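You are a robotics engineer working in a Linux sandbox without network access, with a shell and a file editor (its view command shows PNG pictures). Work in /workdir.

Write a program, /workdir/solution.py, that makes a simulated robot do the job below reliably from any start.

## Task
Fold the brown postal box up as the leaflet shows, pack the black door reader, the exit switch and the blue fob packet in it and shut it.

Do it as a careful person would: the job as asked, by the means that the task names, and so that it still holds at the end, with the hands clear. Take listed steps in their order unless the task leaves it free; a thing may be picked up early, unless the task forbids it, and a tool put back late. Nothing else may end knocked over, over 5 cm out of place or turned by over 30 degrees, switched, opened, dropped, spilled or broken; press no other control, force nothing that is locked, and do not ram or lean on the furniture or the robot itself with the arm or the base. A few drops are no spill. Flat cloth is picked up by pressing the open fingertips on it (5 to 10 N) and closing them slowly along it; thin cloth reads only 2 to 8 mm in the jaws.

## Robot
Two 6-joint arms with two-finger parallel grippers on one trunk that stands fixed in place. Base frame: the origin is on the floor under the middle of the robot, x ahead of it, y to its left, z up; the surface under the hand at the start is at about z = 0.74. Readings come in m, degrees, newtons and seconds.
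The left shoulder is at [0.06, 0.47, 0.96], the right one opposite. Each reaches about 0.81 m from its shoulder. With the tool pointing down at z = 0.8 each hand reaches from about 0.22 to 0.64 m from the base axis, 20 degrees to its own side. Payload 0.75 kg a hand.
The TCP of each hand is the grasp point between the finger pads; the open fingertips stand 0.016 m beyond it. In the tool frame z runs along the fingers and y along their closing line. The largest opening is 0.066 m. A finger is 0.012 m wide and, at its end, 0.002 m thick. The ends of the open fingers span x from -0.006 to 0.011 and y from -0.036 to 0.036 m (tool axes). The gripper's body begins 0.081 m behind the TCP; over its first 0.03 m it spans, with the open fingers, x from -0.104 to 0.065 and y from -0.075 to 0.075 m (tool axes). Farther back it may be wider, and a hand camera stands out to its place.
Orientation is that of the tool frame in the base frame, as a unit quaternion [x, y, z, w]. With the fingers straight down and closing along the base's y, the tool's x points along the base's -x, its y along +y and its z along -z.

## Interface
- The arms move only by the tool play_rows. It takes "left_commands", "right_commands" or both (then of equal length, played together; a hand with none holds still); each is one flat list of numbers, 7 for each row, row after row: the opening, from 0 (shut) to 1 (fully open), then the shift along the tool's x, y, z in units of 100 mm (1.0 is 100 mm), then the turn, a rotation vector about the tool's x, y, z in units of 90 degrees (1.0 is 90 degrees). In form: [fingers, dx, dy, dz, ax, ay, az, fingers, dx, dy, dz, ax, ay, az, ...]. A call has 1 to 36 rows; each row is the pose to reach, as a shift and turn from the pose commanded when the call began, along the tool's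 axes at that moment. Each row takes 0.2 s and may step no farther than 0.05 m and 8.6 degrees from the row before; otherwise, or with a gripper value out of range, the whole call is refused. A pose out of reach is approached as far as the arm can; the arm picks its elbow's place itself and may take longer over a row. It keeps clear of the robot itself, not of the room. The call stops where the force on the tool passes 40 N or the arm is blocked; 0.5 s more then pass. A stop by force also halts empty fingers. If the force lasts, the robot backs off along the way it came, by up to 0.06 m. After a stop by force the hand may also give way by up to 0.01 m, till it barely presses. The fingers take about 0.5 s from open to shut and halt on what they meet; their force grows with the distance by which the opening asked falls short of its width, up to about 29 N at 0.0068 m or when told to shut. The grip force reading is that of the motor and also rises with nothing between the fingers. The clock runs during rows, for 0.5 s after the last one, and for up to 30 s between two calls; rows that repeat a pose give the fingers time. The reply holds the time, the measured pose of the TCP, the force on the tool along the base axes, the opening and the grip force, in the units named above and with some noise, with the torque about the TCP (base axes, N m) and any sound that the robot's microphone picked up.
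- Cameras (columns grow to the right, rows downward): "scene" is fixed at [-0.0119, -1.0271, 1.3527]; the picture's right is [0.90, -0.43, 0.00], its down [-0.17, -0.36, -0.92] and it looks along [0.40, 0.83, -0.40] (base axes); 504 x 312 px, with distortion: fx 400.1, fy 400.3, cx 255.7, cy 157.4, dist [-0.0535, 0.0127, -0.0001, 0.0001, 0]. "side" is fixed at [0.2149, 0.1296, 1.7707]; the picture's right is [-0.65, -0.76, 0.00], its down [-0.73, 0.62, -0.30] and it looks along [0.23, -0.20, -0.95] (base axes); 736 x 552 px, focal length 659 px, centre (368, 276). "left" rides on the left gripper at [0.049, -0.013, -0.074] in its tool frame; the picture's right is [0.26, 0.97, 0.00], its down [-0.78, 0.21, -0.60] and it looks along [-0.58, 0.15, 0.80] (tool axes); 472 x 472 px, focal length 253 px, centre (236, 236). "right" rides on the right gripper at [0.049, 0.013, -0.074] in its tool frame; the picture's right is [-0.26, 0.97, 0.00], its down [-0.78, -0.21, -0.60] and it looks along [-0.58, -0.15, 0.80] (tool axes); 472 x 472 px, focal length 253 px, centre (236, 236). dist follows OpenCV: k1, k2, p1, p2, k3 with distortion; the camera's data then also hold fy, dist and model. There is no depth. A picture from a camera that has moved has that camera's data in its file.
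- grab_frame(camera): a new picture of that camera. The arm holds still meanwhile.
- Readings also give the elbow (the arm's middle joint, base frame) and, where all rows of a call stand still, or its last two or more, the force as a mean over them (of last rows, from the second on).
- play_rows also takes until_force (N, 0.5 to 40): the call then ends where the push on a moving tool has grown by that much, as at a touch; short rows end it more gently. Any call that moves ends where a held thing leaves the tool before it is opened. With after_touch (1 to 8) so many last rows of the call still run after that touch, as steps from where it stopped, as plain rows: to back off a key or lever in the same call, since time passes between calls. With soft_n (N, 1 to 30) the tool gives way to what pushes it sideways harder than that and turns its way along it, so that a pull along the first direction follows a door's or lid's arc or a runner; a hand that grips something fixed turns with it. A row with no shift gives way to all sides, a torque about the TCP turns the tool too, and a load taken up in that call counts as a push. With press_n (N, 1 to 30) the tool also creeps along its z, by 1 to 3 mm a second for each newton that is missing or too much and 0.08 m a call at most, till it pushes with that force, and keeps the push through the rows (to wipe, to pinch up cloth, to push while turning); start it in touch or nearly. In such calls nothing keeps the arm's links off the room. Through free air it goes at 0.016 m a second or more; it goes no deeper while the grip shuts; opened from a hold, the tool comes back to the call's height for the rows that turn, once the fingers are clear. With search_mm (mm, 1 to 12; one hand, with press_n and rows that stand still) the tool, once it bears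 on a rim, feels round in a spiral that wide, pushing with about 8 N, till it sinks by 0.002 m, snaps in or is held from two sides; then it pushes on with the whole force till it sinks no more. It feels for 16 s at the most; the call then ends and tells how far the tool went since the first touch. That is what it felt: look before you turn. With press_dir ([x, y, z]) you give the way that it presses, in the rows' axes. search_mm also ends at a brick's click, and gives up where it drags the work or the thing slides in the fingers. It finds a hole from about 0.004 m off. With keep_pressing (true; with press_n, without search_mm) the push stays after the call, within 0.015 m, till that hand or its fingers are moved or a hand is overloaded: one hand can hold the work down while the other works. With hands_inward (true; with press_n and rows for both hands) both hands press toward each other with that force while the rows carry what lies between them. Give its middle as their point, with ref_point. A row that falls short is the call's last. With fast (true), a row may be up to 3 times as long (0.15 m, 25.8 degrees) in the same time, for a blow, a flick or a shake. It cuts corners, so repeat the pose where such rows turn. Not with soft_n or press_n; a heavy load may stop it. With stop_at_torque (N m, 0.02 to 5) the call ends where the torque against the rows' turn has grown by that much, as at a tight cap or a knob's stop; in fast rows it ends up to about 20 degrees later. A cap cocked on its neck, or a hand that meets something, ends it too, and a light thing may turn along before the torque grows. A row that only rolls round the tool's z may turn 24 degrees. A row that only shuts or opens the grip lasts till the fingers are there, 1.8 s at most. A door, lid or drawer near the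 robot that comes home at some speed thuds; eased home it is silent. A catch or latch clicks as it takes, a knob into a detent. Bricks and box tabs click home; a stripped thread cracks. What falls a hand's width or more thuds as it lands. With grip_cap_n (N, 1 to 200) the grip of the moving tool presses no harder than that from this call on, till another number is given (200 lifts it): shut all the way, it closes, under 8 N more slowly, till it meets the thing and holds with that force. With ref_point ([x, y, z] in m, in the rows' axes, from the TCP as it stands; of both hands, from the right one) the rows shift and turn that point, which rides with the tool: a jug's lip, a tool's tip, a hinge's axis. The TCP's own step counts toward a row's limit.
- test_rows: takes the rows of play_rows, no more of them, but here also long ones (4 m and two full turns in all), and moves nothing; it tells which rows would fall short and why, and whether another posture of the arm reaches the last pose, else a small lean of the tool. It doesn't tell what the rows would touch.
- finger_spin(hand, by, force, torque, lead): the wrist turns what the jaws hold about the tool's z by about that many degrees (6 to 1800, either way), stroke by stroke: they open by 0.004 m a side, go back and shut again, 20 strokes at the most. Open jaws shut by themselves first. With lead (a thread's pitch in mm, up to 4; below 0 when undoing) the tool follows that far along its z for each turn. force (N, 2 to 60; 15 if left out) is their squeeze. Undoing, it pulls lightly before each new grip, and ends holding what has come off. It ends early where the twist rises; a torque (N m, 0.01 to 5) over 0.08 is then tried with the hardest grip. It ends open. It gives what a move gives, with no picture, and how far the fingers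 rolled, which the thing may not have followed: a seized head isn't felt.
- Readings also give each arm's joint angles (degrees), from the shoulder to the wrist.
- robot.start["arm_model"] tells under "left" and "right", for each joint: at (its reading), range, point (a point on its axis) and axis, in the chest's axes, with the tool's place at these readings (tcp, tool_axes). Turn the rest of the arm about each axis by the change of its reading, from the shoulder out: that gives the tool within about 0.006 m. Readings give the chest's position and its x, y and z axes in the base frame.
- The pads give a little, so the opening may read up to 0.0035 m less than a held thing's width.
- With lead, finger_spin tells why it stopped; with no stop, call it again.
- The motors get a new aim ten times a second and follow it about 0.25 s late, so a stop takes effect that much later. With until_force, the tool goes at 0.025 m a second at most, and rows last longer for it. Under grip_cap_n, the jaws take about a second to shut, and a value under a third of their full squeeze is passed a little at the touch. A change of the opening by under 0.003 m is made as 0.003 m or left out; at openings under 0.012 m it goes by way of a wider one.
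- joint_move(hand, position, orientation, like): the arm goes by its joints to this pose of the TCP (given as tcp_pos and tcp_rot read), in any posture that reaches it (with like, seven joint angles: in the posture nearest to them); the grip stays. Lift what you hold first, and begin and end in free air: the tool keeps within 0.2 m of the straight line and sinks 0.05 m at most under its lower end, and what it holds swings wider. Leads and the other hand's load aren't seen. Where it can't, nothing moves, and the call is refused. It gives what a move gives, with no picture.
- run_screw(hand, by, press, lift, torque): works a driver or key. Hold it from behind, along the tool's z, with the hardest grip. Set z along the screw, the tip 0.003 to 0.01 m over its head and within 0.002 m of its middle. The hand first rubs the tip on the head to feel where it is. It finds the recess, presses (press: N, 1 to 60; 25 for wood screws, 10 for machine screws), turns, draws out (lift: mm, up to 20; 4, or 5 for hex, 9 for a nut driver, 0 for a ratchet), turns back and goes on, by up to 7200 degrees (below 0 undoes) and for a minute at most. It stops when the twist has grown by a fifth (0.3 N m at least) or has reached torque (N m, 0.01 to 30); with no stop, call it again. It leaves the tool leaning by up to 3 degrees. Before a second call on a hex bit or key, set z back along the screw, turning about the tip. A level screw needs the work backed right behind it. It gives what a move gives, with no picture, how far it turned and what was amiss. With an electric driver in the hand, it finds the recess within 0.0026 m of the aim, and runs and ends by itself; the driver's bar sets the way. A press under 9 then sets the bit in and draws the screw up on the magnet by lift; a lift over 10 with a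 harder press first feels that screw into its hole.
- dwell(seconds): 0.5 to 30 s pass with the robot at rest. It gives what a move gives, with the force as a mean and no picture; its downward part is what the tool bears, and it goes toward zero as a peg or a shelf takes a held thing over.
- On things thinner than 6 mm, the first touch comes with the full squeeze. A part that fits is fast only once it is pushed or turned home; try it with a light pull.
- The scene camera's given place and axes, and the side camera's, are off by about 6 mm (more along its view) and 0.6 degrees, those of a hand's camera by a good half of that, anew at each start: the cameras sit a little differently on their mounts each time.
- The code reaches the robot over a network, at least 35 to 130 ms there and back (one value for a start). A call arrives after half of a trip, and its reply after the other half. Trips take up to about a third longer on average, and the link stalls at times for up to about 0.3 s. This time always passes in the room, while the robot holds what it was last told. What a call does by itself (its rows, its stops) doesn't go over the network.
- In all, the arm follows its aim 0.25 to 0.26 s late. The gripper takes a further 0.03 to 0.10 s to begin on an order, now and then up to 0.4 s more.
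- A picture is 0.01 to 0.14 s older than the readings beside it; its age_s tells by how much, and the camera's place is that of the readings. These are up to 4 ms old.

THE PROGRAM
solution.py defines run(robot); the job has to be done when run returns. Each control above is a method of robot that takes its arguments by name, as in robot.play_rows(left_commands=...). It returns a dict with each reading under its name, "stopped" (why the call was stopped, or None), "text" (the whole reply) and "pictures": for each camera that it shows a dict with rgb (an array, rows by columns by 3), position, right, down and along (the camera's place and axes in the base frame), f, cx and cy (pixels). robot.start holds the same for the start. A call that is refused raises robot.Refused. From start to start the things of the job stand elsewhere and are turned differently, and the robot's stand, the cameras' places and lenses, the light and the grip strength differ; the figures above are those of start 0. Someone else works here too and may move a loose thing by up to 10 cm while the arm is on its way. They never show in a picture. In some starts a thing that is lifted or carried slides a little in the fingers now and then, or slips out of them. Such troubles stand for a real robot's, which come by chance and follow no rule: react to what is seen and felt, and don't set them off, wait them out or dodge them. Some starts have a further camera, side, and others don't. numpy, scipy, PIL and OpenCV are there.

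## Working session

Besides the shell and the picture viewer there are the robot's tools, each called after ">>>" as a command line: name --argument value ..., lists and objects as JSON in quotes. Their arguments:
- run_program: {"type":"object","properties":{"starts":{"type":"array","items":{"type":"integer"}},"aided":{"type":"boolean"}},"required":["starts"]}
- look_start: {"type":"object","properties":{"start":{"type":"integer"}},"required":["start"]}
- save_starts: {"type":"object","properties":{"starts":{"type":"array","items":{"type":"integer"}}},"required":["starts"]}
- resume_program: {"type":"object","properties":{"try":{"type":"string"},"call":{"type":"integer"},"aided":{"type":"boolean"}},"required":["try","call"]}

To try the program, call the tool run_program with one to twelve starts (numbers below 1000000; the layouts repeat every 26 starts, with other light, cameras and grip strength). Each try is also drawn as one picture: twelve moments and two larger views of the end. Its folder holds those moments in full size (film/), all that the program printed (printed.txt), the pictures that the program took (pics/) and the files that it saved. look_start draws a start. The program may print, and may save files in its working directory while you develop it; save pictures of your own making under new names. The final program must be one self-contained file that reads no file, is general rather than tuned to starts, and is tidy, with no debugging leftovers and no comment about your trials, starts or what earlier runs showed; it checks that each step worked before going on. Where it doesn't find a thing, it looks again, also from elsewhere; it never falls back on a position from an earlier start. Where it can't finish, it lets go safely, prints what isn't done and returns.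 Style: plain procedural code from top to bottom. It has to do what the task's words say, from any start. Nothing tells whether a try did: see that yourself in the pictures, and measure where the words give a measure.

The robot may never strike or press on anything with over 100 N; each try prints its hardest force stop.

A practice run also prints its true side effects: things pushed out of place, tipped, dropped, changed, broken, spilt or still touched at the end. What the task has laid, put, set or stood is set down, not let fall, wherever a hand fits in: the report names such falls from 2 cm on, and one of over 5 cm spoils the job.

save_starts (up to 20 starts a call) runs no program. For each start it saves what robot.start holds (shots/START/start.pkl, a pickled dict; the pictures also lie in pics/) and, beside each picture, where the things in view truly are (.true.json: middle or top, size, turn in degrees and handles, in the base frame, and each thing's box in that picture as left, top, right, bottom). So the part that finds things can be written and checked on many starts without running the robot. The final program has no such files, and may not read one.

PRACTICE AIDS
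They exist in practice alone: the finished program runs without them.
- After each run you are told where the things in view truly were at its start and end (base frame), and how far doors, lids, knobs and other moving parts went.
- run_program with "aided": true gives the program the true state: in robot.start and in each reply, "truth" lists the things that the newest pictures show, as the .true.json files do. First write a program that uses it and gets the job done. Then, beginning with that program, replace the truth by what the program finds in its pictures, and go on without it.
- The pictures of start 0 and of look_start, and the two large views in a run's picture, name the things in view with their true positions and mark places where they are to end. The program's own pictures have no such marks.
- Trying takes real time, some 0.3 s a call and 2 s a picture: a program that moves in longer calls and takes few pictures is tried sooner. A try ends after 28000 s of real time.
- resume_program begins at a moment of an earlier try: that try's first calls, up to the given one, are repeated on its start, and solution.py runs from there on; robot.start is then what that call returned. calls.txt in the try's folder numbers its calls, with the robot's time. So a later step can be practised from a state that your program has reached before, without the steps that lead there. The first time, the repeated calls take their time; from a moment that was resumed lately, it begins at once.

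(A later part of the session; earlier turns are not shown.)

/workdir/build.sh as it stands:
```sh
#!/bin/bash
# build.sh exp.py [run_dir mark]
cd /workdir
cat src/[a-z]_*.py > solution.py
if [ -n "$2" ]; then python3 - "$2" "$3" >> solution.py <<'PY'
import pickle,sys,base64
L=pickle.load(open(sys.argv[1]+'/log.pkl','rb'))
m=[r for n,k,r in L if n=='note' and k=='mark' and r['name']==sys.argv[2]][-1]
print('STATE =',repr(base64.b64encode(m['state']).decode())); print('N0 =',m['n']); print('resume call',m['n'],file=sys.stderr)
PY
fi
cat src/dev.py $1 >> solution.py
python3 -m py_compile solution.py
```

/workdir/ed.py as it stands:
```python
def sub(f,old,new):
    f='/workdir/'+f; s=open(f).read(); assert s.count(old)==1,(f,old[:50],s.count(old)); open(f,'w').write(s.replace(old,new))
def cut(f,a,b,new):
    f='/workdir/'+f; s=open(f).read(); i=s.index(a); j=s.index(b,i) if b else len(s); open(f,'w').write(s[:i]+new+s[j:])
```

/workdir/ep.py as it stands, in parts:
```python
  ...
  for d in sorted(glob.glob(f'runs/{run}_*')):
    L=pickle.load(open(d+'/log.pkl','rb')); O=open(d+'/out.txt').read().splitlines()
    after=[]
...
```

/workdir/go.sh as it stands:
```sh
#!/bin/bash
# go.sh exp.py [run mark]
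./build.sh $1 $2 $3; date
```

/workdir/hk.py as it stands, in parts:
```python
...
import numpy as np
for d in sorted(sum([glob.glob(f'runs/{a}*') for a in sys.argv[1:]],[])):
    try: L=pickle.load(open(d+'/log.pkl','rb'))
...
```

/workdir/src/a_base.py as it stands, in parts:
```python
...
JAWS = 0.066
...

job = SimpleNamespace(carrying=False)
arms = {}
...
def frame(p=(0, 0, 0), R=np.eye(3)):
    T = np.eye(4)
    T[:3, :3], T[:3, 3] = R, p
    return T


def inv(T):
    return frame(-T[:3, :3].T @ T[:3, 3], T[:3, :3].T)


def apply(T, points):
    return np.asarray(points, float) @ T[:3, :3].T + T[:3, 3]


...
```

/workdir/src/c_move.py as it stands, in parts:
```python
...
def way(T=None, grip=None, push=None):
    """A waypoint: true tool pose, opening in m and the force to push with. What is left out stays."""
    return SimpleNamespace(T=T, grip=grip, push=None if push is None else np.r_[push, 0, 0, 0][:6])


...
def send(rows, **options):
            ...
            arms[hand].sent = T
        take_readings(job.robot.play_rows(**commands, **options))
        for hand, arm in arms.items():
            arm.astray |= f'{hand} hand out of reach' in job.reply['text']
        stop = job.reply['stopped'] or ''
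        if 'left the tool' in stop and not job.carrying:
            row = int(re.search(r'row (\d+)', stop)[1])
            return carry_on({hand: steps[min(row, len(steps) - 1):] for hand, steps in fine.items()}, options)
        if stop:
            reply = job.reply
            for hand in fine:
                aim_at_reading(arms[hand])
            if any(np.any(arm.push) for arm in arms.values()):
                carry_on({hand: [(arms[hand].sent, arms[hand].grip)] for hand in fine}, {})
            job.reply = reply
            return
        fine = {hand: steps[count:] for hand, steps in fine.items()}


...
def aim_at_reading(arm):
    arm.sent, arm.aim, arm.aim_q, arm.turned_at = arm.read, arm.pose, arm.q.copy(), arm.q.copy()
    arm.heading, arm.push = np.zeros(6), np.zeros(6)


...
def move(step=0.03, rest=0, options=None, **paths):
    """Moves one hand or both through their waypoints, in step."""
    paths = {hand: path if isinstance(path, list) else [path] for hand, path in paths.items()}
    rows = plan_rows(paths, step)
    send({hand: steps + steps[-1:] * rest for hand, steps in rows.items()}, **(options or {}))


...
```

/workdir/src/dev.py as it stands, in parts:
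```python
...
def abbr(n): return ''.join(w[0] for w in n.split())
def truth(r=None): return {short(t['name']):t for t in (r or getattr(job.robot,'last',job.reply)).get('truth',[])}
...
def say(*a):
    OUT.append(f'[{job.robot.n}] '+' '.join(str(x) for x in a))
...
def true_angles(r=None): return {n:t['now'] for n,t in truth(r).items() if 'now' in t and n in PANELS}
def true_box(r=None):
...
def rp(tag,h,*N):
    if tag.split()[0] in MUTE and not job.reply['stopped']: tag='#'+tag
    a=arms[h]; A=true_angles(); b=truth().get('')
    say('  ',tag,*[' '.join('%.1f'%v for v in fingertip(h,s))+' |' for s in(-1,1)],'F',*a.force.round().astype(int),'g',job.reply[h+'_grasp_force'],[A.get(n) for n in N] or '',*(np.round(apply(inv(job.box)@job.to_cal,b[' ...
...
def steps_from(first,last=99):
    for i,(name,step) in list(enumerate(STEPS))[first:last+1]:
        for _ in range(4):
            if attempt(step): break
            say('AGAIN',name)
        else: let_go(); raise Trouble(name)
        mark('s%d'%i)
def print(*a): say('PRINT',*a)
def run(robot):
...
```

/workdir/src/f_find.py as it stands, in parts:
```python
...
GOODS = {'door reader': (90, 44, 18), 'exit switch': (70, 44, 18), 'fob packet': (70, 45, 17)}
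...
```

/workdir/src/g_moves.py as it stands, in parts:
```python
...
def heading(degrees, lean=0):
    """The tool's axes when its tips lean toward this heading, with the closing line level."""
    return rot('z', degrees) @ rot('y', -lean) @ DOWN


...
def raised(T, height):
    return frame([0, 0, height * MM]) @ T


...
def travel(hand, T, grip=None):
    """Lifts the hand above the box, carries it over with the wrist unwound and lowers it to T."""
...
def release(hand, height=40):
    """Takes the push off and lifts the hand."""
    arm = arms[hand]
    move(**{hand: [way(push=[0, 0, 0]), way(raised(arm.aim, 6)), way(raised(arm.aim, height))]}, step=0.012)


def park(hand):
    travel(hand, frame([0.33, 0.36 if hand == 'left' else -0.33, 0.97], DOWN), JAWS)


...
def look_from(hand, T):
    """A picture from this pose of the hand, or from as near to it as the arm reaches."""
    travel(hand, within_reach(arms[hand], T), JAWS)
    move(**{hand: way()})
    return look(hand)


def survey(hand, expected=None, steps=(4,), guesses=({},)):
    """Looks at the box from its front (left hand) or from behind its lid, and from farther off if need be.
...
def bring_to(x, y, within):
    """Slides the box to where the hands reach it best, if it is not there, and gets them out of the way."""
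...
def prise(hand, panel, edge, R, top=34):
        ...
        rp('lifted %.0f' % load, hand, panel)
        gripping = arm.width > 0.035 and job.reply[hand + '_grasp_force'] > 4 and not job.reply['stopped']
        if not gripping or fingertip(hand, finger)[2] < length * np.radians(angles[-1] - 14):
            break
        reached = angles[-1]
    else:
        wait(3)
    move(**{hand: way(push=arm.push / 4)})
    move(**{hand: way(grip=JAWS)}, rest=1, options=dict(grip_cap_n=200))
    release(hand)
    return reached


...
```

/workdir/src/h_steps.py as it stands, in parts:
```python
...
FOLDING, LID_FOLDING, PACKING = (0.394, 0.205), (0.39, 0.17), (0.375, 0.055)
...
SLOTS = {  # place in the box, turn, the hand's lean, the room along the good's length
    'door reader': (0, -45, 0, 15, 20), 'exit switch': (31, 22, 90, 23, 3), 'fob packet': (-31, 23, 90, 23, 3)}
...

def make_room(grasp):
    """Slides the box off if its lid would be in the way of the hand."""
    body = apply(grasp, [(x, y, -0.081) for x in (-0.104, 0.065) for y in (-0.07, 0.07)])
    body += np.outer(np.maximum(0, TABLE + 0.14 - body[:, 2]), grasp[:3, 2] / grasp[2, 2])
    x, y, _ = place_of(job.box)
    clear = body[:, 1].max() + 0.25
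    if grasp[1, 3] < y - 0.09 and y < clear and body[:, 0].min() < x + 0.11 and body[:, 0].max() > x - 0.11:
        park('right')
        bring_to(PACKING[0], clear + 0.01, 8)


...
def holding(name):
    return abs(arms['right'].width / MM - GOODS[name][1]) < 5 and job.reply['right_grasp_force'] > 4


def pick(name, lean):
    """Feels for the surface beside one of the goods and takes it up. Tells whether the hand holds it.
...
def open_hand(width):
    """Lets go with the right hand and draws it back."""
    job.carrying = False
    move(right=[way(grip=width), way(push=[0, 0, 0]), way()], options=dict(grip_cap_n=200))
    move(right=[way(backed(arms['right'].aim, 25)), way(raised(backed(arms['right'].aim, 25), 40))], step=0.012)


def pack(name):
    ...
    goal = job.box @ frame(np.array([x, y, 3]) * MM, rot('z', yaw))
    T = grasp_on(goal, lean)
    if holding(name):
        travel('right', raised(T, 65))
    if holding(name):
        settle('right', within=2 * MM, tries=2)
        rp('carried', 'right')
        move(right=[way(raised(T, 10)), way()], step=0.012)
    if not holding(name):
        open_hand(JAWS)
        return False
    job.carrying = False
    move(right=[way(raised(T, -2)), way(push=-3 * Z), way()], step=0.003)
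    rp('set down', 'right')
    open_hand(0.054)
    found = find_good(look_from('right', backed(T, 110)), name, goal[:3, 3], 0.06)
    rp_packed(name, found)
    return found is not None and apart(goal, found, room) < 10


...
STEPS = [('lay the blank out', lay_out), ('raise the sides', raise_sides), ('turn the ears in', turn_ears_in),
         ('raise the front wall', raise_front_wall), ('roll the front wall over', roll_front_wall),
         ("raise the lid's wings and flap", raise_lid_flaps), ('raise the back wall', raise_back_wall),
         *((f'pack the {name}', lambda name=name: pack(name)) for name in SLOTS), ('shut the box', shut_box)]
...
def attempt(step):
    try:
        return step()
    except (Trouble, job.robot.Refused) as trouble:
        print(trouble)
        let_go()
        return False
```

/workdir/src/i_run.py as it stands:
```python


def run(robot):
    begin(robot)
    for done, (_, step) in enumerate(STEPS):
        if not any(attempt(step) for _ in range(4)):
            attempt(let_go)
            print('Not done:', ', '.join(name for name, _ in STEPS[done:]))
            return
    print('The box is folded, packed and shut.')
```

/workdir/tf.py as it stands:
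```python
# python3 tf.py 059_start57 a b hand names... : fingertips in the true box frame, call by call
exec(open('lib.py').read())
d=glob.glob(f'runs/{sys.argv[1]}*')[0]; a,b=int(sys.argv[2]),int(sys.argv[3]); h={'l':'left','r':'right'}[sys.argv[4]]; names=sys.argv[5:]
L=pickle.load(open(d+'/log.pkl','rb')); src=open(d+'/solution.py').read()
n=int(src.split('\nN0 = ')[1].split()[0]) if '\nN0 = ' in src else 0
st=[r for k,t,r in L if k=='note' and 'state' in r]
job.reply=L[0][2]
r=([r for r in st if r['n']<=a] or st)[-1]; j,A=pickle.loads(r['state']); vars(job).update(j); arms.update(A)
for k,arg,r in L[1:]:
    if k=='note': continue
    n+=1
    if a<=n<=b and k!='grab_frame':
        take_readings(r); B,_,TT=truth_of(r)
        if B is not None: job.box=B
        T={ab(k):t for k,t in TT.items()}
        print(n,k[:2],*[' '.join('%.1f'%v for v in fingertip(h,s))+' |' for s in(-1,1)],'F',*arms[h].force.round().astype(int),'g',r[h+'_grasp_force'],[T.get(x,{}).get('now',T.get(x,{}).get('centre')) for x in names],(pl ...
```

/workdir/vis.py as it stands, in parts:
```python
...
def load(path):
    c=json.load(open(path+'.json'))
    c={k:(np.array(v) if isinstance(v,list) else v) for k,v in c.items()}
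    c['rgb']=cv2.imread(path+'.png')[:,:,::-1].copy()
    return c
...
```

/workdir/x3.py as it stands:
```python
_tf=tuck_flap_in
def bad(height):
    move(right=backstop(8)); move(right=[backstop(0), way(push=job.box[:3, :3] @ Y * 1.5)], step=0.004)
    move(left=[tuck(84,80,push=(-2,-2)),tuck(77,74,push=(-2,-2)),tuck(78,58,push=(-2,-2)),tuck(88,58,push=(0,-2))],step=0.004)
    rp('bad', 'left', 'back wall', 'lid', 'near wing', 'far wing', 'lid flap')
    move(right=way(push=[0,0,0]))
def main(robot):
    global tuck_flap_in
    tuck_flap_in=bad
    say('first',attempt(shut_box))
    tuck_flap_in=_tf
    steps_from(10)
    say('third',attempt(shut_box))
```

```bash
cd /workdir && cat > hk2.py <<'E'
import subprocess,sys,re,glob
for d in sorted(sum([glob.glob(f'runs/{a}*') for a in sys.argv[1:]],[])):
    t=open(d+'/out.txt').read(); t=t[t.index('MARK s2'):]; t=t[:t.index('#swept')]
    n=int(re.findall(r'\[(\d+)\]\s+#lifted',t)[-1])
    o=subprocess.run(['python3','tf.py',d[5:],str(n+1),str(n+5),'l','iw','ffe','nfe',''],capture_output=True,text=True).stdout
    print(d); print('\n'.join(l[:140] for l in o.splitlines()))
E
python3 hk2.py 079_start196 080_start203 080_start204 080_start205 080_start208 082_start212
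```

```text
runs/079_start196
202 dw -7.7 128.3 4.2 | -8.1 167.5 36.0 | F -2 13 28 g 9.5 [42.5, 91.0, 89.4, [0.411, 0.204, 0.742]] [406. 205.  -2.] 
203 pl -9.5 141.0 7.0 | -9.9 163.7 24.8 | F -1 2 0 g 0.1 [20.2, 90.8, 89.2, [0.411, 0.195, 0.742]] [406. 196.  -2.] stopped in row 7 (left h
204 pl -10.1 146.8 11.0 | -10.3 158.9 20.6 | F 0 0 2 g 0.0 [20.2, 90.8, 89.2, [0.411, 0.195, 0.742]] [406. 196.  -2.] 
205 pl -9.7 138.8 3.9 | -10.6 187.6 44.5 | F -4 4 18 g 0.2 [18.4, 90.8, 89.2, [0.412, 0.193, 0.742]] [407. 194.  -2.] 
206 pl -10.3 138.3 37.8 | -11.8 189.2 79.4 | F 2 -2 -2 g 0.0 [18.4, 90.8, 89.2, [0.41, 0.192, 0.764]] [405. 193.  -3.] 
runs/080_start203
200 dw -9.6 131.8 3.6 | -10.0 168.0 33.9 | F -3 12 29 g 11.1 [43.3, 90.1, 91.1, [0.41, 0.205, 0.742]] [407. 207.  -2.] 
201 pl -10.6 141.2 7.5 | -10.7 159.1 22.2 | F -1 1 1 g 0.0 [20.9, 90.0, 91.0, [0.409, 0.203, 0.742]] [406. 204.  -2.] 
202 pl -10.9 137.3 4.1 | -11.4 184.7 45.1 | F -6 5 20 g 0.1 [20.9, 90.0, 91.0, [0.411, 0.201, 0.742]] [408. 202.  -2.] 
203 pl -11.9 135.5 36.4 | -12.6 186.1 78.7 | F 2 -2 -2 g 0.1 [20.9, 90.0, 91.0, [0.411, 0.2, 0.742]] [408. 202.  -2.] 
204 pl -33.4 125.3 186.9 | 32.6 125.7 187.3 | F 3 -2 0 g 0.1 [20.9, 90.0, 91.0, [0.411, 0.2, 0.742]] [408. 202.  -2.] 
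runs/080_start204
199 dw -8.0 129.2 3.0 | -7.9 168.0 34.7 | F -3 13 27 g 10.6 [43.3, 91.9, 89.3, [0.391, 0.205, 0.742]] [399. 205.  -1.] 
200 pl -7.3 139.9 5.9 | -7.5 171.1 31.3 | F -4 2 9 g 9.2 [37.6, 91.7, 89.1, [0.39, 0.197, 0.742]] [398. 197.  -1.] 
201 pl -6.9 136.4 3.2 | -7.5 185.9 44.9 | F -2 3 10 g 0.1 [20.6, 91.7, 89.1, [0.391, 0.196, 0.742]] [399. 196.  -1.] 
202 pl -8.6 136.7 36.6 | -9.3 188.0 78.3 | F 2 -1 -2 g 0.0 [20.6, 91.7, 89.1, [0.392, 0.195, 0.742]] [400. 196.  -1.] 
203 pl -35.1 130.6 186.3 | 30.9 132.3 186.9 | F 3 -2 1 g 0.1 [20.6, 91.7, 89.1, [0.392, 0.195, 0.742]] [400. 196.  -1.] 
runs/080_start205
212 dw -7.4 127.5 4.2 | -7.4 167.0 36.1 | F -3 13 29 g 10.1 [43.8, 91.5, 89.4, [0.387, 0.211, 0.742]] [390. 209.  -1.] 
213 pl -7.7 140.1 7.4 | -7.7 170.9 32.1 | F 0 0 7 g 9.0 [38.6, 91.2, 89.3, [0.387, 0.2, 0.741]] [390. 199.  -1.] stopped in row 6 (left hand
214 pl -7.5 141.8 8.6 | -7.5 171.0 32.1 | F -4 4 12 g 11.6 [38.5, 91.2, 89.3, [0.387, 0.2, 0.742]] [390. 199.  -1.] 
215 pl -7.4 136.3 4.3 | -7.9 185.6 45.0 | F -2 2 8 g 0.0 [20.8, 91.2, 89.3, [0.387, 0.2, 0.742]] [390. 198.  -1.] 
216 pl -6.8 134.4 37.1 | -6.8 185.6 77.8 | F 2 -1 -2 g 0.0 [20.8, 91.2, 89.3, [0.387, 0.2, 0.742]] [390. 198.  -1.] 
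runs/080_start208
203 dw -10.4 133.1 4.1 | -11.0 168.2 35.6 | F -2 12 27 g 11.4 [45.3, 91.0, 90.5, [0.391, 0.2, 0.742]] [393. 201.   1.] 
204 pl -10.6 140.2 5.4 | -11.1 165.4 27.6 | F -2 1 3 g 0.1 [22.0, 90.9, 90.3, [0.392, 0.196, 0.742]] [393. 198.   1.] 
205 pl -10.9 142.4 4.4 | -12.2 188.7 47.4 | F -5 5 21 g 0.1 [9.7, 90.8, 90.3, [0.396, 0.19, 0.744]] [397. 191.   1.] 
206 pl -13.0 142.0 36.7 | -14.3 191.0 80.9 | F 2 -2 -2 g 0.0 [17.4, 90.8, 90.3, [0.395, 0.19, 0.742]] [397. 191.   1.] 
207 pl -37.7 132.5 185.7 | 28.3 133.5 186.1 | F 2 -1 0 g 0.1 [17.4, 90.8, 90.3, [0.395, 0.19, 0.742]] [397. 191.   1.] 
runs/082_start212
191 dw -10.0 133.1 3.5 | -10.2 167.4 34.8 | F -2 12 30 g 12.3 [45.7, 90.6, 88.3, [0.404, 0.198, 0.742]] [402. 198.  -2.] 
192 pl -10.2 138.1 5.0 | -10.5 169.2 33.5 | F -2 1 10 g 11.4 [42.2, 90.6, 88.2, [0.404, 0.196, 0.742]] [402. 196.  -2.] 
193 pl -9.6 137.5 3.9 | -10.2 183.2 47.3 | F -6 4 22 g 0.0 [22.1, 90.6, 88.2, [0.404, 0.196, 0.742]] [402. 196.  -2.] 
194 pl -10.4 137.0 35.2 | -11.0 185.8 79.5 | F 2 -1 -2 g 0.1 [22.1, 90.6, 88.2, [0.404, 0.196, 0.742]] [402. 196.  -2.] 
195 pl -32.9 125.7 184.4 | 32.9 127.2 184.7 | F 1 -2 -1 g 0.0 [22.1, 90.6, 88.2, [0.404, 0.196, 0.742]] [402. 195.  -2.] 
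```

```bash
cd /workdir && for r in 060 064 065 071 075 076 079 080 082; do for d in runs/${r}_*; do grep -H -A3 "heard thud" $d/out.txt | cut -c6-130 | grep -v "see l" | head -4; done; done 2>/dev/null | head -60; python3 - <<'E'
import pickle,glob
for r in '060 064 065 071 075 076 079 080 082'.split():
  for d in sorted(glob.glob(f'runs/{r}_*')):
    L=pickle.load(open(d+'/log.pkl','rb')); n=0; th=None
    for k,a,x in L[1:]:
        if k=='note': continue
        n+=1
        if 'thud' in str(x.get('heard')): th=n; z=x['right_tcp_pos']
        if th and k=='grab_frame':
            print(d[5:],th,z,[(t['name'].split()[-1],t['centre'],t.get('tilt')) for t in x['truth'] if any(g in t['name'] for g in('reader','switch','fob'))]); th=None
E
```

```text
071_start164/out.txt:[462] heard thud
071_start164/out.txt-[464] AGAIN pack the door reader
071_start164/out.txt-[468] good dr [ 410. -291.  748.] err [ 0. -4.  2.] -2 q 0.83
076_start184/out.txt:[426] heard thud
076_start184/out.txt-[438] AGAIN pack the door reader
076_start184/out.txt-[442] good dr [ 484. -280.  748.] err [-4. -3. -0.] 0 q 0.83
080_start201/out.txt:[472] heard thud
080_start201/out.txt-[474] AGAIN pack the exit switch
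080_start201/out.txt-[478] good es [ 433. -396.  748.] err [ 1. -1. -0.] -1 q 1.22
080_start201/out.txt-[481] good es [ 433. -397.  748.] err [ 1. -2. -0.] -1 q 1.25
082_start219/out.txt:[453] heard thud
082_start219/out.txt-[455] AGAIN pack the exit switch
082_start219/out.txt-[459] good es [ 402. -222.  748.] err [ 3. -9.  8.] -2 q 1.04
071_start164 462 [0.4092, -0.2413, 0.9611] [('reader', [0.415, -0.285, 0.755], 7), ('switch', [0.341, -0.38, 0.757], 0), ('packet', [0.258, -0.389, 0.756], 0)]
076_start184 426 [0.4209, -0.3291, 0.9579] [('reader', [0.487, -0.277, 0.757], 0), ('switch', [0.401, -0.269, 0.757], 0), ('packet', [0.322, -0.293, 0.756], 0)]
080_start201 472 [0.4293, -0.3205, 0.9484] [('reader', [0.384, 0.005, 0.752], 0), ('switch', [0.435, -0.397, 0.757], 0), ('packet', [0.35, -0.405, 0.756], 0)]
082_start219 453 [0.403, -0.158, 0.9496] [('reader', [0.382, 0.005, 0.752], 0), ('switch', [0.404, -0.216, 0.749], 0), ('packet', [0.321, -0.349, 0.756], 0)]
```

```bash
cd /workdir && cp -r src old/src_v1 && python3 - <<'E'
from ed import *
sub('src/g_moves.py',"""    move(**{hand: way(grip=JAWS)}, rest=1, options=dict(grip_cap_n=200))
    release(hand)
    return reached""","""    move(**{hand: way(grip=min(JAWS, arm.width + 0.008))}, rest=1, options=dict(grip_cap_n=200))
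    move(**{hand: [way(raised(arm.aim, 5), push=[0, 0, 0]), way(raised(first, 40), JAWS)]}, step=0.012)
    rp('let go', hand, panel)
    return reached""")
sub('src/c_move.py',"""        if stop:
            reply = job.reply
""","""        if stop:
            print(stop)
            reply = job.reply
""")
E
grep -h "STOP" runs/07[569]*/out.txt runs/080*/out.txt | cut -c1-140 | sed 's/\[[0-9]*\]//' | sort | uniq -c | sort -rn | head; python3 - <<'E'
import pickle
L=pickle.load(open('/workdir/runs/082_start219/log.pkl','rb')); n=0
for k,a,x in L[1:]:
    if k=='note': continue
    n+=1
    if 452<=n<=455: print(n,x.get('stopped'),x.get('heard'),x['right_grip_width'],x['right_tcp_pos'])
E
grep MARK runs/082_start219/out.txt | tr '\n' ' '
```

```text
      1  STOP stopped in row 1 (left hand): the force on the tool passed its limit at 42 N (the readings are from after the 
      1  STOP stopped (left hand): the force on the tool passed its limit at 40 N (the readings are from after the stop); th
452 None None 0.0435 [0.3998, -0.4032, 0.8743]
453 stopped in row 9 (right hand): the held thing left the tool; the commanded pose is now the measured one thud 0.0318 [0.403, -0.158, 0.9496]
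454 None None 0.0656 [0.4068, -0.164, 0.9484]
455 None None 0.0656 [0.4103, -0.1745, 1.0128]
[60] MARK s0 t=105 [133] MARK s1 t=242 [181] MARK s2 t=392 [234] MARK s3 t=507 [253] MARK s4 t=553 [326] MARK bent t=697 [373] MARK s5 t=785 [398] MARK s6 t=844 [434] MARK s7 t=907 [506] MARK s8 t=1031 [531] MARK s9 t=1069 [565] MARK s10 t=1145 
```

```bash
cd /workdir && python3 - <<'E'
from ed import *
sub('src/i_run.py',"""    for done, (_, step) in enumerate(STEPS):
        if not any(attempt(step) for _ in range(4)):
            attempt(let_go)
""","""    for done, (name, step) in enumerate(STEPS):
        for _ in range(4):
            if attempt(step):
                break
            print('This has not worked:', name)
        else:
            attempt(let_go)
""") if 'enumerate(STEPS)' in open('src/i_run.py').read() else print('elsewhere')
E
cat src/i_run.py; cat > sab.py <<'E'
_send=send; _pack=pack; NOW=[None]
def pack(name):
    NOW[0]=name; return _pack(name)
def goods_now(tag):
    b=true_box()
    if b is None: b=job.box
    say(tag,[(abbr(n),(apply(inv(b),t['centre'])*1000).round().astype(int).tolist(),t['yaw'],t.get('tilt')) for n,t in truth().items() if n in GOODS])
def send(rows,**o):
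    if job.carrying and NOW[0] in DROPS and 'right' in rows:
        ks=[k for k,(T,g) in enumerate(rows['right']) if T[1,3]>DROPS[NOW[0]] and T[2,3]>0.85]
        if ks:
            k=ks[0]; del DROPS[NOW[0]]; say('SABOTAGE',NOW[0],rows['right'][k][0][:3,3]*1000)
            _send({'right':rows['right'][:k]+[(T,0.8) for T,g in rows['right'][k:k+3]]},**o)
            aim_at_reading(arms['right']); arms['right'].grip=0.8
            r=job.robot.grab_frame(camera='scene'); goods_now('landed'); return
    _send(rows,**o)
E
cat sab.py > x3.py; cat >> x3.py <<'E'
DROPS={'door reader':-0.13,'exit switch':-0.12,'fob packet':-0.12}
def main(robot):
    MUTE.update(['tuck','tucked','over','pinned'])
    steps_from(7)
E
./go.sh x3.py runs/082_start219 s6
```

```text
def run(robot):
    begin(robot)
    for done, (name, step) in enumerate(STEPS):
        for _ in range(4):
            if attempt(step):
                break
            print('This has not worked:', name)
        else:
            attempt(let_go)
            print('Not done:', ', '.join(name for name, _ in STEPS[done:]))
            return
    print('The box is folded, packed and shut.')
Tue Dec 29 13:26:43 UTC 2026resume call 398
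```

>>> resume_program --try "082_start219" --call 398 --aided true

```text
start 219: the program ran to its end; ended at 1039 s after 120 calls; force stops 0; side effects: order reader was dropped, not set down; picture: runs/083_start219/film.png
truly, at the start (base frame, m): brown postal box middle [0.395, 0.096, 0.741], turned 180.0 degrees; black door reader middle [0.488, -0.347, 0.757], turned -89.0 degrees; brown postal box inside top [0.395, 0.094, 0.743], turned 180.0 degrees; exit switch middle [0.403, -0.348, 0.757], turned -89.0 degrees; blue fob packet middle [0.32, -0.349, 0.756], turned -89.0 degrees; brown postal box lid flap middle [0.394, -0.207, 0.741], turned to 0.0 degrees (shut 90.0, open 0.0); order board middle [0.398, -0.348, 0.744], turned -89.0 degrees; brown postal box lid middle [0.394, -0.111, 0.741], turned to 0.0 degrees (shut 90.0, open 0.0); brown postal box right lid wing middle [0.289, -0.113, 0.741], turned to 0.0 degrees (shut 90.0, open 0.0); brown postal box left lid wing middle [0.5, -0.114, 0.741], turned to 0.0 degrees (shut 90.0, open 0.0); brown postal box right side middle [0.28, 0.096, 0.741], turned to 0.0 degrees (shut 90.0, open 0.0); brown postal box right back ear middle [0.279, -0.009, 0.741], turned to 0.0 degrees (shut 90.0, open 0.0); brown postal box back wall middle [0.395, -0.01, 0.741], turned to -0.0 degrees (shut 90.0, open 0.0); brown postal box right front ear middle [0.281, 0.204, 0.741], turned to -0.0 degrees (shut 90.0, open 0.0); brown postal box front wall middle [0.396, 0.201, 0.741], turned to -0.0 degrees (shut 90.0, open 0.0); brown postal box left back ear middle [0.51, -0.01, 0.741], turned to 0.0 degrees (shut 90.0, open 0.0)
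truly, at the end (base frame, m): brown postal box middle [0.381, 0.011, 0.769], turned -179.0 degrees; black door reader middle [0.391, -0.163, 0.753], turned -132.0 degrees; brown postal box inside top [0.381, 0.009, 0.77], turned -179.0 degrees; exit switch middle [0.404, -0.348, 0.757], turned -89.0 degrees; blue fob packet middle [0.321, -0.349, 0.756], turned -89.0 degrees; brown postal box lid flap middle [0.387, -0.272, 0.76], turned to 75.0 degrees (shut 90.0, open 0.0); order board middle [0.399, -0.348, 0.744], turned -89.0 degrees; brown postal box right lid wing middle [0.298, -0.195, 0.76], turned to 90.6 degrees (shut 90.0, open 0.0); brown postal box lid middle [0.385, -0.19, 0.742], turned to -1.7 degrees (shut 90.0, open 0.0); brown postal box left lid wing middle [0.471, -0.192, 0.76], turned to 93.1 degrees (shut 90.0, open 0.0); brown postal box front wall middle [0.38, 0.08, 0.819], turned to 89.4 degrees (shut 90.0, open 0.0); brown postal box wall top middle [0.38, 0.069, 0.841], turned to 90.4 degrees (shut 90.0, open 0.0); brown postal box right front ear middle [0.318, 0.076, 0.818], turned to 89.6 degrees (shut 90.0, open 0.0); brown postal box inner wall middle [0.38, 0.073, 0.817], turned to 88.8 degrees (shut 90.0, open 0.0); brown postal box left front ear middle [0.442, 0.078, 0.818], turned to 89.6 degrees (shut 90.0, open 0.0); brown postal box right back ear middle [0.318, -0.072, 0.765], turned to 89.1 degrees (shut 90.0, open 0.0)
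truly, parts that move: brown postal box lid flap turns from 90 (shut) to 0 (open) degrees: 0 at the start, 0 to 128.6 on the way, 75 at the end; brown postal box lid turns from 90 (shut) to 0 (open) degrees: 0 at the start, -1.7 to 10.4 on the way, -1.7 at the end; brown postal box right lid wing turns from 90 (shut) to 0 (open) degrees: 0 at the start, 0 to 160.6 on the way, 90.6 at the end; brown postal box left lid wing turns from 90 (shut) to 0 (open) degrees: 0 at the start, 0 to 158.4 on the way, 93.1 at the end; brown postal box right side turns from 90 (shut) to 0 (open) degrees: 0 at the start, 0 to 159.2 on the way, 90 at the end; brown postal box right back ear turns from 90 (shut) to 0 (open) degrees: 0 at the start, -73.3 to 152.6 on the way, 89.1 at the end; brown postal box back wall turns from 90 (shut) to 0 (open) degrees: -0 at the start, -0.1 to 90.5 on the way, 21.1 at the end; brown postal box right front ear turns from 90 (shut) to 0 (open) degrees: -0 at the start, -73.4 to 153.2 on the way, 89.6 at the end
```

```bash
cd /workdir && cut -c1-190 runs/083_start219/out.txt | head -50; ls runs/083_start219/film
```

```text
[406] see l [377  55   0] err [ 0.3  0.9 -0.2] nw=96(91) q 295 1.00  
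[411] good dr [ 483. -346.  748.] err [ 1. -1. -0.] -1 q 0.93
[414] good dr [ 485. -347.  748.] err [ 3. -2. -0.] -1 q 0.94
[418] good dr [ 485. -346.  748.] err [ 3. -2. -0.] -1 q 0.91
[419]    lowered 137.8 -407.5 14.3 | 80.5 -407.3 14.4 | F -1 0 1 g 0.1  0 -1 1  
[421]    touched 136.8 -407.5 8.7 | 80.4 -407.4 8.9 | F -6 -3 11 g 0.1  0 -1 1  
[424]    gripped 134.9 -406.3 14.9 | 91.4 -406.3 14.6 | F 1 0 0 g 9.8  0 -1 1  
[425] SABOTAGE door reader [ 423.  -119.5  960.1]
[427] landed [('dr', [6, -148, 12], -130.0, 180), ('es', [8, -370, 17], -89.0, 0), ('fp', [-75, -368, 16], -89.0, 0)]
[429] AGAIN pack the door reader
[433] good dr None err False False q 0.47
[436] good dr None err False False q 0.50
[439] good dr None err False False q 0.43
[442] good dr [ 389. -124.  748.] err [ 1. -1.  5.] 1 q 0.73
[451] see l [377 197   3] err [  0.6 198.4   2.6] nw=97(91) q 20 0.07 DISAGREES 
[454] see l [389  60  -1] err [12.3 50.1 -2. ] bw=40(21) nw=97(91) q 114 0.13 DISAGREES 
[457] see l [370  64   5] err [-6.5 54.   4. ] bw=40(21) nw=97(91) q 104 0.13 DISAGREES 
[457] PRINT the box is not to be seen
[463] AGAIN pack the door reader
[472] see l [391  13  -6] err [14.4 10.3 -7.1] nw=96(91) q 62 0.18 DISAGREES 
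[475] see l [376 -14   2] err [ -0.9 -14.3   1.9] nw=97(91) q 349 0.49 DISAGREES 
[478] see l [379 -13   1] err [  2.5 -13.6  -0.7] nw=96(91) q 332 0.47 DISAGREES 
[478] PRINT the box is not to be seen
[484] AGAIN pack the door reader
[488] good dr None err False False q 0.47
[491] good dr [ 389. -162.  748.] err [ 3. -1.  4.] 2 q 0.67
[500] see l [349 159  10] err [-27.2 160.5   8.8] nw=97(91) q 13 0.04 DISAGREES 
[503] see l [371  18   4] err [-5.5 10.2  3.6] bw=40(21) nw=96(91) q 161 0.20 DISAGREES 
[506] see l [369  23   5] err [-6.8 15.4  4.1] bw=40(21) nw=97(91) q 174 0.21 DISAGREES 
[506] PRINT the box is not to be seen
[512] AGAIN pack the door reader
[518] Traceback (most recent call last):
  File "solution.py", line 1595, in run
    main(L)
    ~~~~^^^
  File "solution.py", line 1619, in main
    steps_from(7)
    ~~~~~~~~~~^^^
  File "solution.py", line 1587, in steps_from
    else: let_go(); raise Trouble(name)
                    ^^^^^^^^^^^^^^^^^^^
<run_path>.Trouble: pack the door reader

00_0s.png
01_40s.png
02_83s.png
03_110s.png
04_163s.png
05_237s.png
06_340s.png
07_475s.png
08_660s.png
09_775s.png
10_894s.png
11_1039s.png
```

View /workdir/runs/083_start219/film.png

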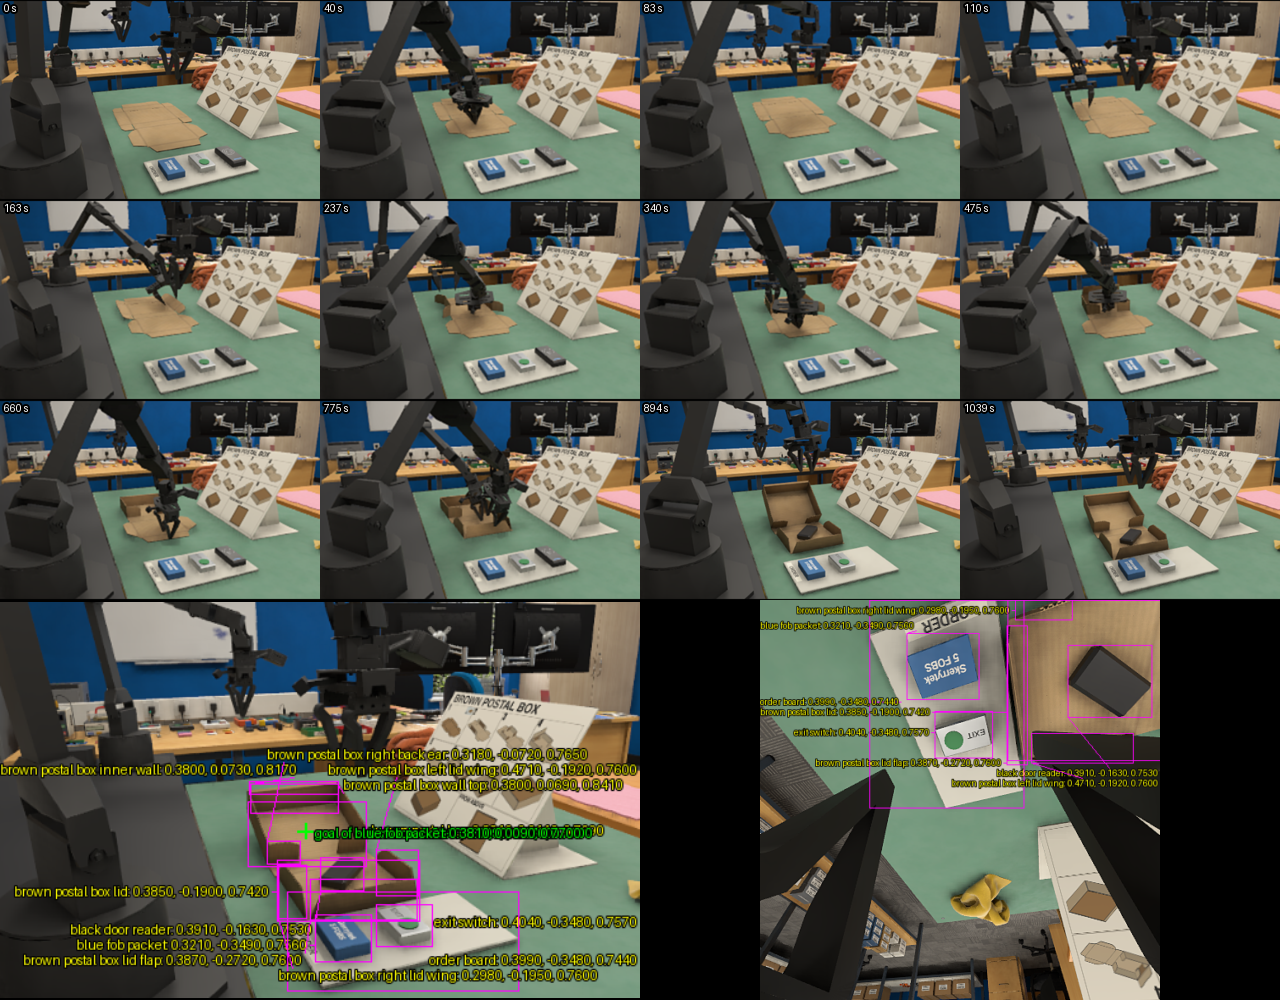

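```bash
cd /workdir && cat sab.py > x3.py; cat >> x3.py <<'E'
DROPS={'exit switch':-0.12,'fob packet':-0.05}
def main(robot):
    MUTE.update(['tuck','tucked','over','pinned'])
    steps_from(7,7)
    for n in ('exit switch','fob packet'):
        for _ in range(3):
            if n in DROPS: attempt(lambda: pack(n))
        say(true_angles(),truth().get(''))
        look_from('right',frame([0.41,-0.16,1.0],heading(90,3)))
E
./go.sh x3.py runs/082_start219 s6
```

```text
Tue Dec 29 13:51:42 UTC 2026resume call 398
```

>>> resume_program --try "082_start219" --call 398 --aided true

```text
start 219: the program ran to its end; ended at 970 s after 81 calls; force stops 0; side effects: order exit was dropped, not set down; order fobs was dropped, not set down; picture: runs/084_start219/film.png
truly, at the start (base frame, m): brown postal box middle [0.395, 0.096, 0.741], turned 180.0 degrees; black door reader middle [0.488, -0.347, 0.757], turned -89.0 degrees; brown postal box inside top [0.395, 0.094, 0.743], turned 180.0 degrees; exit switch middle [0.403, -0.348, 0.757], turned -89.0 degrees; blue fob packet middle [0.32, -0.349, 0.756], turned -89.0 degrees; brown postal box lid flap middle [0.394, -0.207, 0.741], turned to 0.0 degrees (shut 90.0, open 0.0); order board middle [0.398, -0.348, 0.744], turned -89.0 degrees; brown postal box lid middle [0.394, -0.111, 0.741], turned to 0.0 degrees (shut 90.0, open 0.0); brown postal box right lid wing middle [0.289, -0.113, 0.741], turned to 0.0 degrees (shut 90.0, open 0.0); brown postal box left lid wing middle [0.5, -0.114, 0.741], turned to 0.0 degrees (shut 90.0, open 0.0); brown postal box right side middle [0.28, 0.096, 0.741], turned to 0.0 degrees (shut 90.0, open 0.0); brown postal box right back ear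 middle [0.279, -0.009, 0.741], turned to 0.0 degrees (shut 90.0, open 0.0); brown postal box back wall middle [0.395, -0.01, 0.741], turned to -0.0 degrees (shut 90.0, open 0.0); brown postal box right front ear middle [0.281, 0.204, 0.741], turned to -0.0 degrees (shut 90.0, open 0.0); brown postal box front wall middle [0.396, 0.201, 0.741], turned to -0.0 degrees (shut 90.0, open 0.0); brown postal box left back ear middle [0.51, -0.01, 0.741], turned to 0.0 degrees (shut 90.0, open 0.0)
truly, at the end (base frame, m): brown postal box middle [0.381, 0.051, 0.767], turned 180.0 degrees; black door reader middle [0.383, -0.006, 0.759], turned -180.0 degrees; brown postal box inside top [0.381, 0.049, 0.768], turned 180.0 degrees; exit switch middle [0.406, -0.147, 0.752], turned -88.0 degrees; blue fob packet middle [0.352, -0.087, 0.752], turned -91.0 degrees; brown postal box left lid wing middle [0.466, -0.155, 0.76], turned to 94.0 degrees (shut 90.0, open 0.0); brown postal box lid flap middle [0.38, -0.233, 0.76], turned to 75.0 degrees (shut 90.0, open 0.0); brown postal box lid middle [0.38, -0.151, 0.742], turned to -0.0 degrees (shut 90.0, open 0.0); brown postal box right lid wing middle [0.293, -0.154, 0.76], turned to 90.6 degrees (shut 90.0, open 0.0); brown postal box left back ear middle [0.445, -0.033, 0.765], turned to 87.2 degrees (shut 90.0, open 0.0); brown postal box wall top middle [0.381, 0.11, 0.837], turned to 90.0 degrees (shut 90.0, open 0.0); brown postal box front wall middle [0.381, 0.121, 0.816], turned to 89.4 degrees (shut 90.0, open 0.0); brown postal box back wall middle [0.381, -0.051, 0.742], turned to 18.3 degrees (shut 90.0, open 0.0); brown postal box inner wall middle [0.381, 0.114, 0.814], turned to 89.2 degrees (shut 90.0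, open 0.0); brown postal box right back ear middle [0.316, -0.032, 0.765], turned to 87.4 degrees (shut 90.0, open 0.0); brown postal box left side middle [0.473, 0.043, 0.79], turned to 90.0 degrees (shut 90.0, open 0.0)
truly, parts that move: brown postal box lid flap turns from 90 (shut) to 0 (open) degrees: 0 at the start, 0 to 75.1 on the way, 75 at the end; brown postal box lid turns from 90 (shut) to 0 (open) degrees: 0 at the start, -0.8 to 0.2 on the way, -0 at the end; brown postal box right lid wing turns from 90 (shut) to 0 (open) degrees: 0 at the start, 0 to 90.6 on the way, 90.6 at the end; brown postal box left lid wing turns from 90 (shut) to 0 (open) degrees: 0 at the start, 0 to 94 on the way, 94 at the end; brown postal box right side turns from 90 (shut) to 0 (open) degrees: 0 at the start, 0 to 90 on the way, 90 at the end; brown postal box right back ear turns from 90 (shut) to 0 (open) degrees: 0 at the start, 0 to 89.8 on the way, 87.4 at the end; brown postal box back wall turns from 90 (shut) to 0 (open) degrees: -0 at the start, -0 to 41.9 on the way, 18.3 at the end; brown postal box right front ear turns from 90 (shut) to 0 (open) degrees: -0 at the start, -0 to 89.6 on the way, 89.6 at the end
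```

```bash
cd /workdir && grep -v "good \|lowered\|touched\|gripped" runs/084_start219/out.txt | cut -c1-400
```

```text
[405] see l [376  56   0] err [ 0.2  1.4 -0.3] nw=96(91) q 297 0.99  
[426]    carried -5.3 -68.5 70.2 | -5.1 -25.0 70.0 | F -1 0 0 g 9.7  0 -1 1  
[428]    set down -5.2 -66.9 5.7 | -5.2 -23.4 5.6 | F 0 -1 7 g 9.9  0 -1 1  
[433] packed door reader seen [  3. -44.   0.] true [  2. -45.  12.] (180.0, 0)
[433] MARK s7 t=905
[449] SABOTAGE exit switch [ 403.7 -100.   944.1]
[451] landed [('dr', [2, -52, 20], 180.0, 19), ('es', [26, -193, 12], -88.0, 0), ('fp', [-58, -395, 16], -89.0, 0)]
[453] {'wall top': 90.0, 'far side': 90.0, 'far back ear': 88.9, 'inner wall': 89.2, 'front wall': 89.4, 'near back ear': 88.8, 'near side': 90.0, 'back wall': 19.1, 'far wing': 94.0, 'lid': -0.7, 'near wing': 90.6} {'name': 'brown postal box', 'centre': [0.381, 0.051, 0.767], 'size': [0.183, 0.163, 0.003], 'yaw': 180.0, 'tilt': 19, 'foot_top_z': [0.74, 0.795]}
[472] SABOTAGE fob packet [352.  -49.8 950.1]
[473] heard thud
[474] landed [('dr', [2, -52, 19], -180.0, 18), ('es', [26, -193, 12], -88.0, 0), ('fp', [-28, -133, 12], -91.0, 0)]
[476] {'wall top': 90.0, 'inner wall': 89.2, 'front wall': 89.4, 'near front ear': 89.6, 'near side': 90.0, 'far side': 90.0, 'near back ear': 87.4, 'far back ear': 87.2, 'back wall': 18.3, 'near wing': 90.6, 'far wing': 94.0} {'name': 'brown postal box', 'centre': [0.381, 0.051, 0.767], 'size': [0.183, 0.163, 0.003], 'yaw': 180.0, 'tilt': 18, 'foot_top_z': [0.74, 0.794]}
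```

```bash
cd /workdir && python3 - <<'E'
from ed import *
sub('src/a_base.py',"job = SimpleNamespace(carrying=False)","job = SimpleNamespace(carrying=False, tipped=False)")
sub('src/h_steps.py',"""        else:
            make_room(grasp)
            shot""","""        else:
            if not job.tipped:
                make_room(grasp)
            shot""")
sub('src/h_steps.py','''def pack(name):
    """Sets one of the goods down in its place in the box, and looks whether it lies there."""
    x, y, yaw, lean, room = SLOTS[name]
    if job.box[1, 3] > 0.15:
        bring_to(*PACKING, 8)
    park('left')
    if not pick(name, lean):
        return False
    if holding(name) and abs(job.box[1, 3] - PACKING[1]) > 0.012:
        travel('right', frame([0.36, -0.36, 0.96], arms['right'].aim[:3, :3]))
        bring_to(*PACKING, 8)
''','''def stands_level():
    """Finds the box again after something has fallen. What lies on its lid tips it up, and then it fits no picture."""
    park('right')
    try:
        survey('left', steps=(15, 8, 4))
    except Trouble:
        return False
    return True


def pack(name):
    """Sets one of the goods down in its place in the box, and looks whether it lies there."""
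    x, y, yaw, lean, room = SLOTS[name]
    if job.box[1, 3] > 0.15 and not job.tipped:
        bring_to(*PACKING, 8)
    park('left')
    if not pick(name, lean):
        return False
    if holding(name) and (job.tipped or abs(job.box[1, 3] - PACKING[1]) > 0.012):
        travel('right', frame([0.36, -0.36, 0.96], arms['right'].aim[:3, :3]))
        survey('left', steps=(15, 8, 4))
        job.tipped = False
        bring_to(*PACKING, 8)
        park('left')
''')
sub('src/h_steps.py','''    if not holding(name):
        open_hand(JAWS)
        return False
''','''    if not holding(name):
        print(f'The {name} has slipped out of the fingers.')
        open_hand(JAWS)
        job.tipped = not stands_level()
        return False
''')
E
cat sab.py > x3.py; cat >> x3.py <<'E'
DROPS={'door reader':-0.13,'exit switch':-0.12,'fob packet':-0.09}
def main(robot):
    MUTE.update(['tuck','tucked','over','pinned'])
    steps_from(7)
E
./go.sh x3.py runs/082_start219 s6
```

```text
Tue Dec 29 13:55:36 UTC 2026resume call 398
```

>>> resume_program --try "082_start219" --call 398 --aided true

```text
start 219: the program ran to its end; ended at 1012 s after 112 calls; force stops 0; side effects: none; picture: runs/085_start219/film.png
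truly, at the start (base frame, m): brown postal box middle [0.395, 0.096, 0.741], turned 180.0 degrees; black door reader middle [0.488, -0.347, 0.757], turned -89.0 degrees; brown postal box inside top [0.395, 0.094, 0.743], turned 180.0 degrees; exit switch middle [0.403, -0.348, 0.757], turned -89.0 degrees; blue fob packet middle [0.32, -0.349, 0.756], turned -89.0 degrees; brown postal box lid flap middle [0.394, -0.207, 0.741], turned to 0.0 degrees (shut 90.0, open 0.0); order board middle [0.398, -0.348, 0.744], turned -89.0 degrees; brown postal box lid middle [0.394, -0.111, 0.741], turned to 0.0 degrees (shut 90.0, open 0.0); brown postal box right lid wing middle [0.289, -0.113, 0.741], turned to 0.0 degrees (shut 90.0, open 0.0); brown postal box left lid wing middle [0.5, -0.114, 0.741], turned to 0.0 degrees (shut 90.0, open 0.0); brown postal box right side middle [0.28, 0.096, 0.741], turned to 0.0 degrees (shut 90.0, open 0.0); brown postal box right back ear middle [0.279, -0.009, 0.741], turned to 0.0 degrees (shut 90.0, open 0.0); brown postal box back wall middle [0.395, -0.01, 0.741], turned to -0.0 degrees (shut 90.0, open 0.0); brown postal box right front ear middle [0.281, 0.204, 0.741], turned to -0.0 degrees (shut 90.0, open 0.0); brown postal box front wall middle [0.396, 0.201, 0.741], turned to -0.0 degrees (shut 90.0, open 0.0); brown postal box left back ear middle [0.51, -0.01, 0.741], turned to 0.0 degrees (shut 90.0, open 0.0)
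truly, at the end (base frame, m): brown postal box middle [0.38, 0.039, 0.793], turned -177.0 degrees; black door reader middle [0.426, -0.269, 0.782], turned -134.0 degrees; brown postal box inside top [0.38, 0.037, 0.794], turned -177.0 degrees; exit switch middle [0.404, -0.347, 0.757], turned -89.0 degrees; blue fob packet middle [0.321, -0.349, 0.756], turned -89.0 degrees; order board middle [0.399, -0.348, 0.744], turned -89.0 degrees; brown postal box lid flap middle [0.392, -0.23, 0.76], turned to 73.7 degrees (shut 90.0, open 0.0); brown postal box right lid wing middle [0.302, -0.155, 0.76], turned to 90.6 degrees (shut 90.0, open 0.0); brown postal box front wall middle [0.378, 0.087, 0.864], turned to 89.4 degrees (shut 90.0, open 0.0); brown postal box inner wall middle [0.378, 0.081, 0.86], turned to 89.0 degrees (shut 90.0, open 0.0); brown postal box lid middle [0.389, -0.148, 0.742], turned to -0.1 degrees (shut 90.0, open 0.0); brown postal box wall top middle [0.379, 0.069, 0.881], turned to 90.1 degrees (shut 90.0, open 0.0); brown postal box left lid wing middle [0.474, -0.147, 0.76], turned to 93.4 degrees (shut 90.0, open 0.0); brown postal box right back ear middle [0.319, -0.039, 0.762], turned to 89.1 degrees (shut 90.0, open 0.0); brown postal box back wall middle [0.384, -0.048, 0.742], turned to 39.7 degrees (shut 90.0, open 0.0); brown postal box right side middle [0.289, 0.02, 0.812], turned to 90.0 degrees (shut 90.0, open 0.0)
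truly, parts that move: brown postal box lid flap turns from 90 (shut) to 0 (open) degrees: 0 at the start, 0 to 75.1 on the way, 73.7 at the end; brown postal box lid turns from 90 (shut) to 0 (open) degrees: 0 at the start, -0.2 to 0.2 on the way, -0.1 at the end; brown postal box right lid wing turns from 90 (shut) to 0 (open) degrees: 0 at the start, 0 to 90.6 on the way, 90.6 at the end; brown postal box left lid wing turns from 90 (shut) to 0 (open) degrees: 0 at the start, 0 to 94 on the way, 93.4 at the end; brown postal box right side turns from 90 (shut) to 0 (open) degrees: 0 at the start, 0 to 90 on the way, 90 at the end; brown postal box right back ear turns from 90 (shut) to 0 (open) degrees: 0 at the start, 0 to 89.8 on the way, 89.1 at the end; brown postal box back wall turns from 90 (shut) to 0 (open) degrees: -0 at the start, -0 to 41.9 on the way, 39.7 at the end; brown postal box right front ear turns from 90 (shut) to 0 (open) degrees: -0 at the start, -0 to -0 on the way, -0 at the end
```

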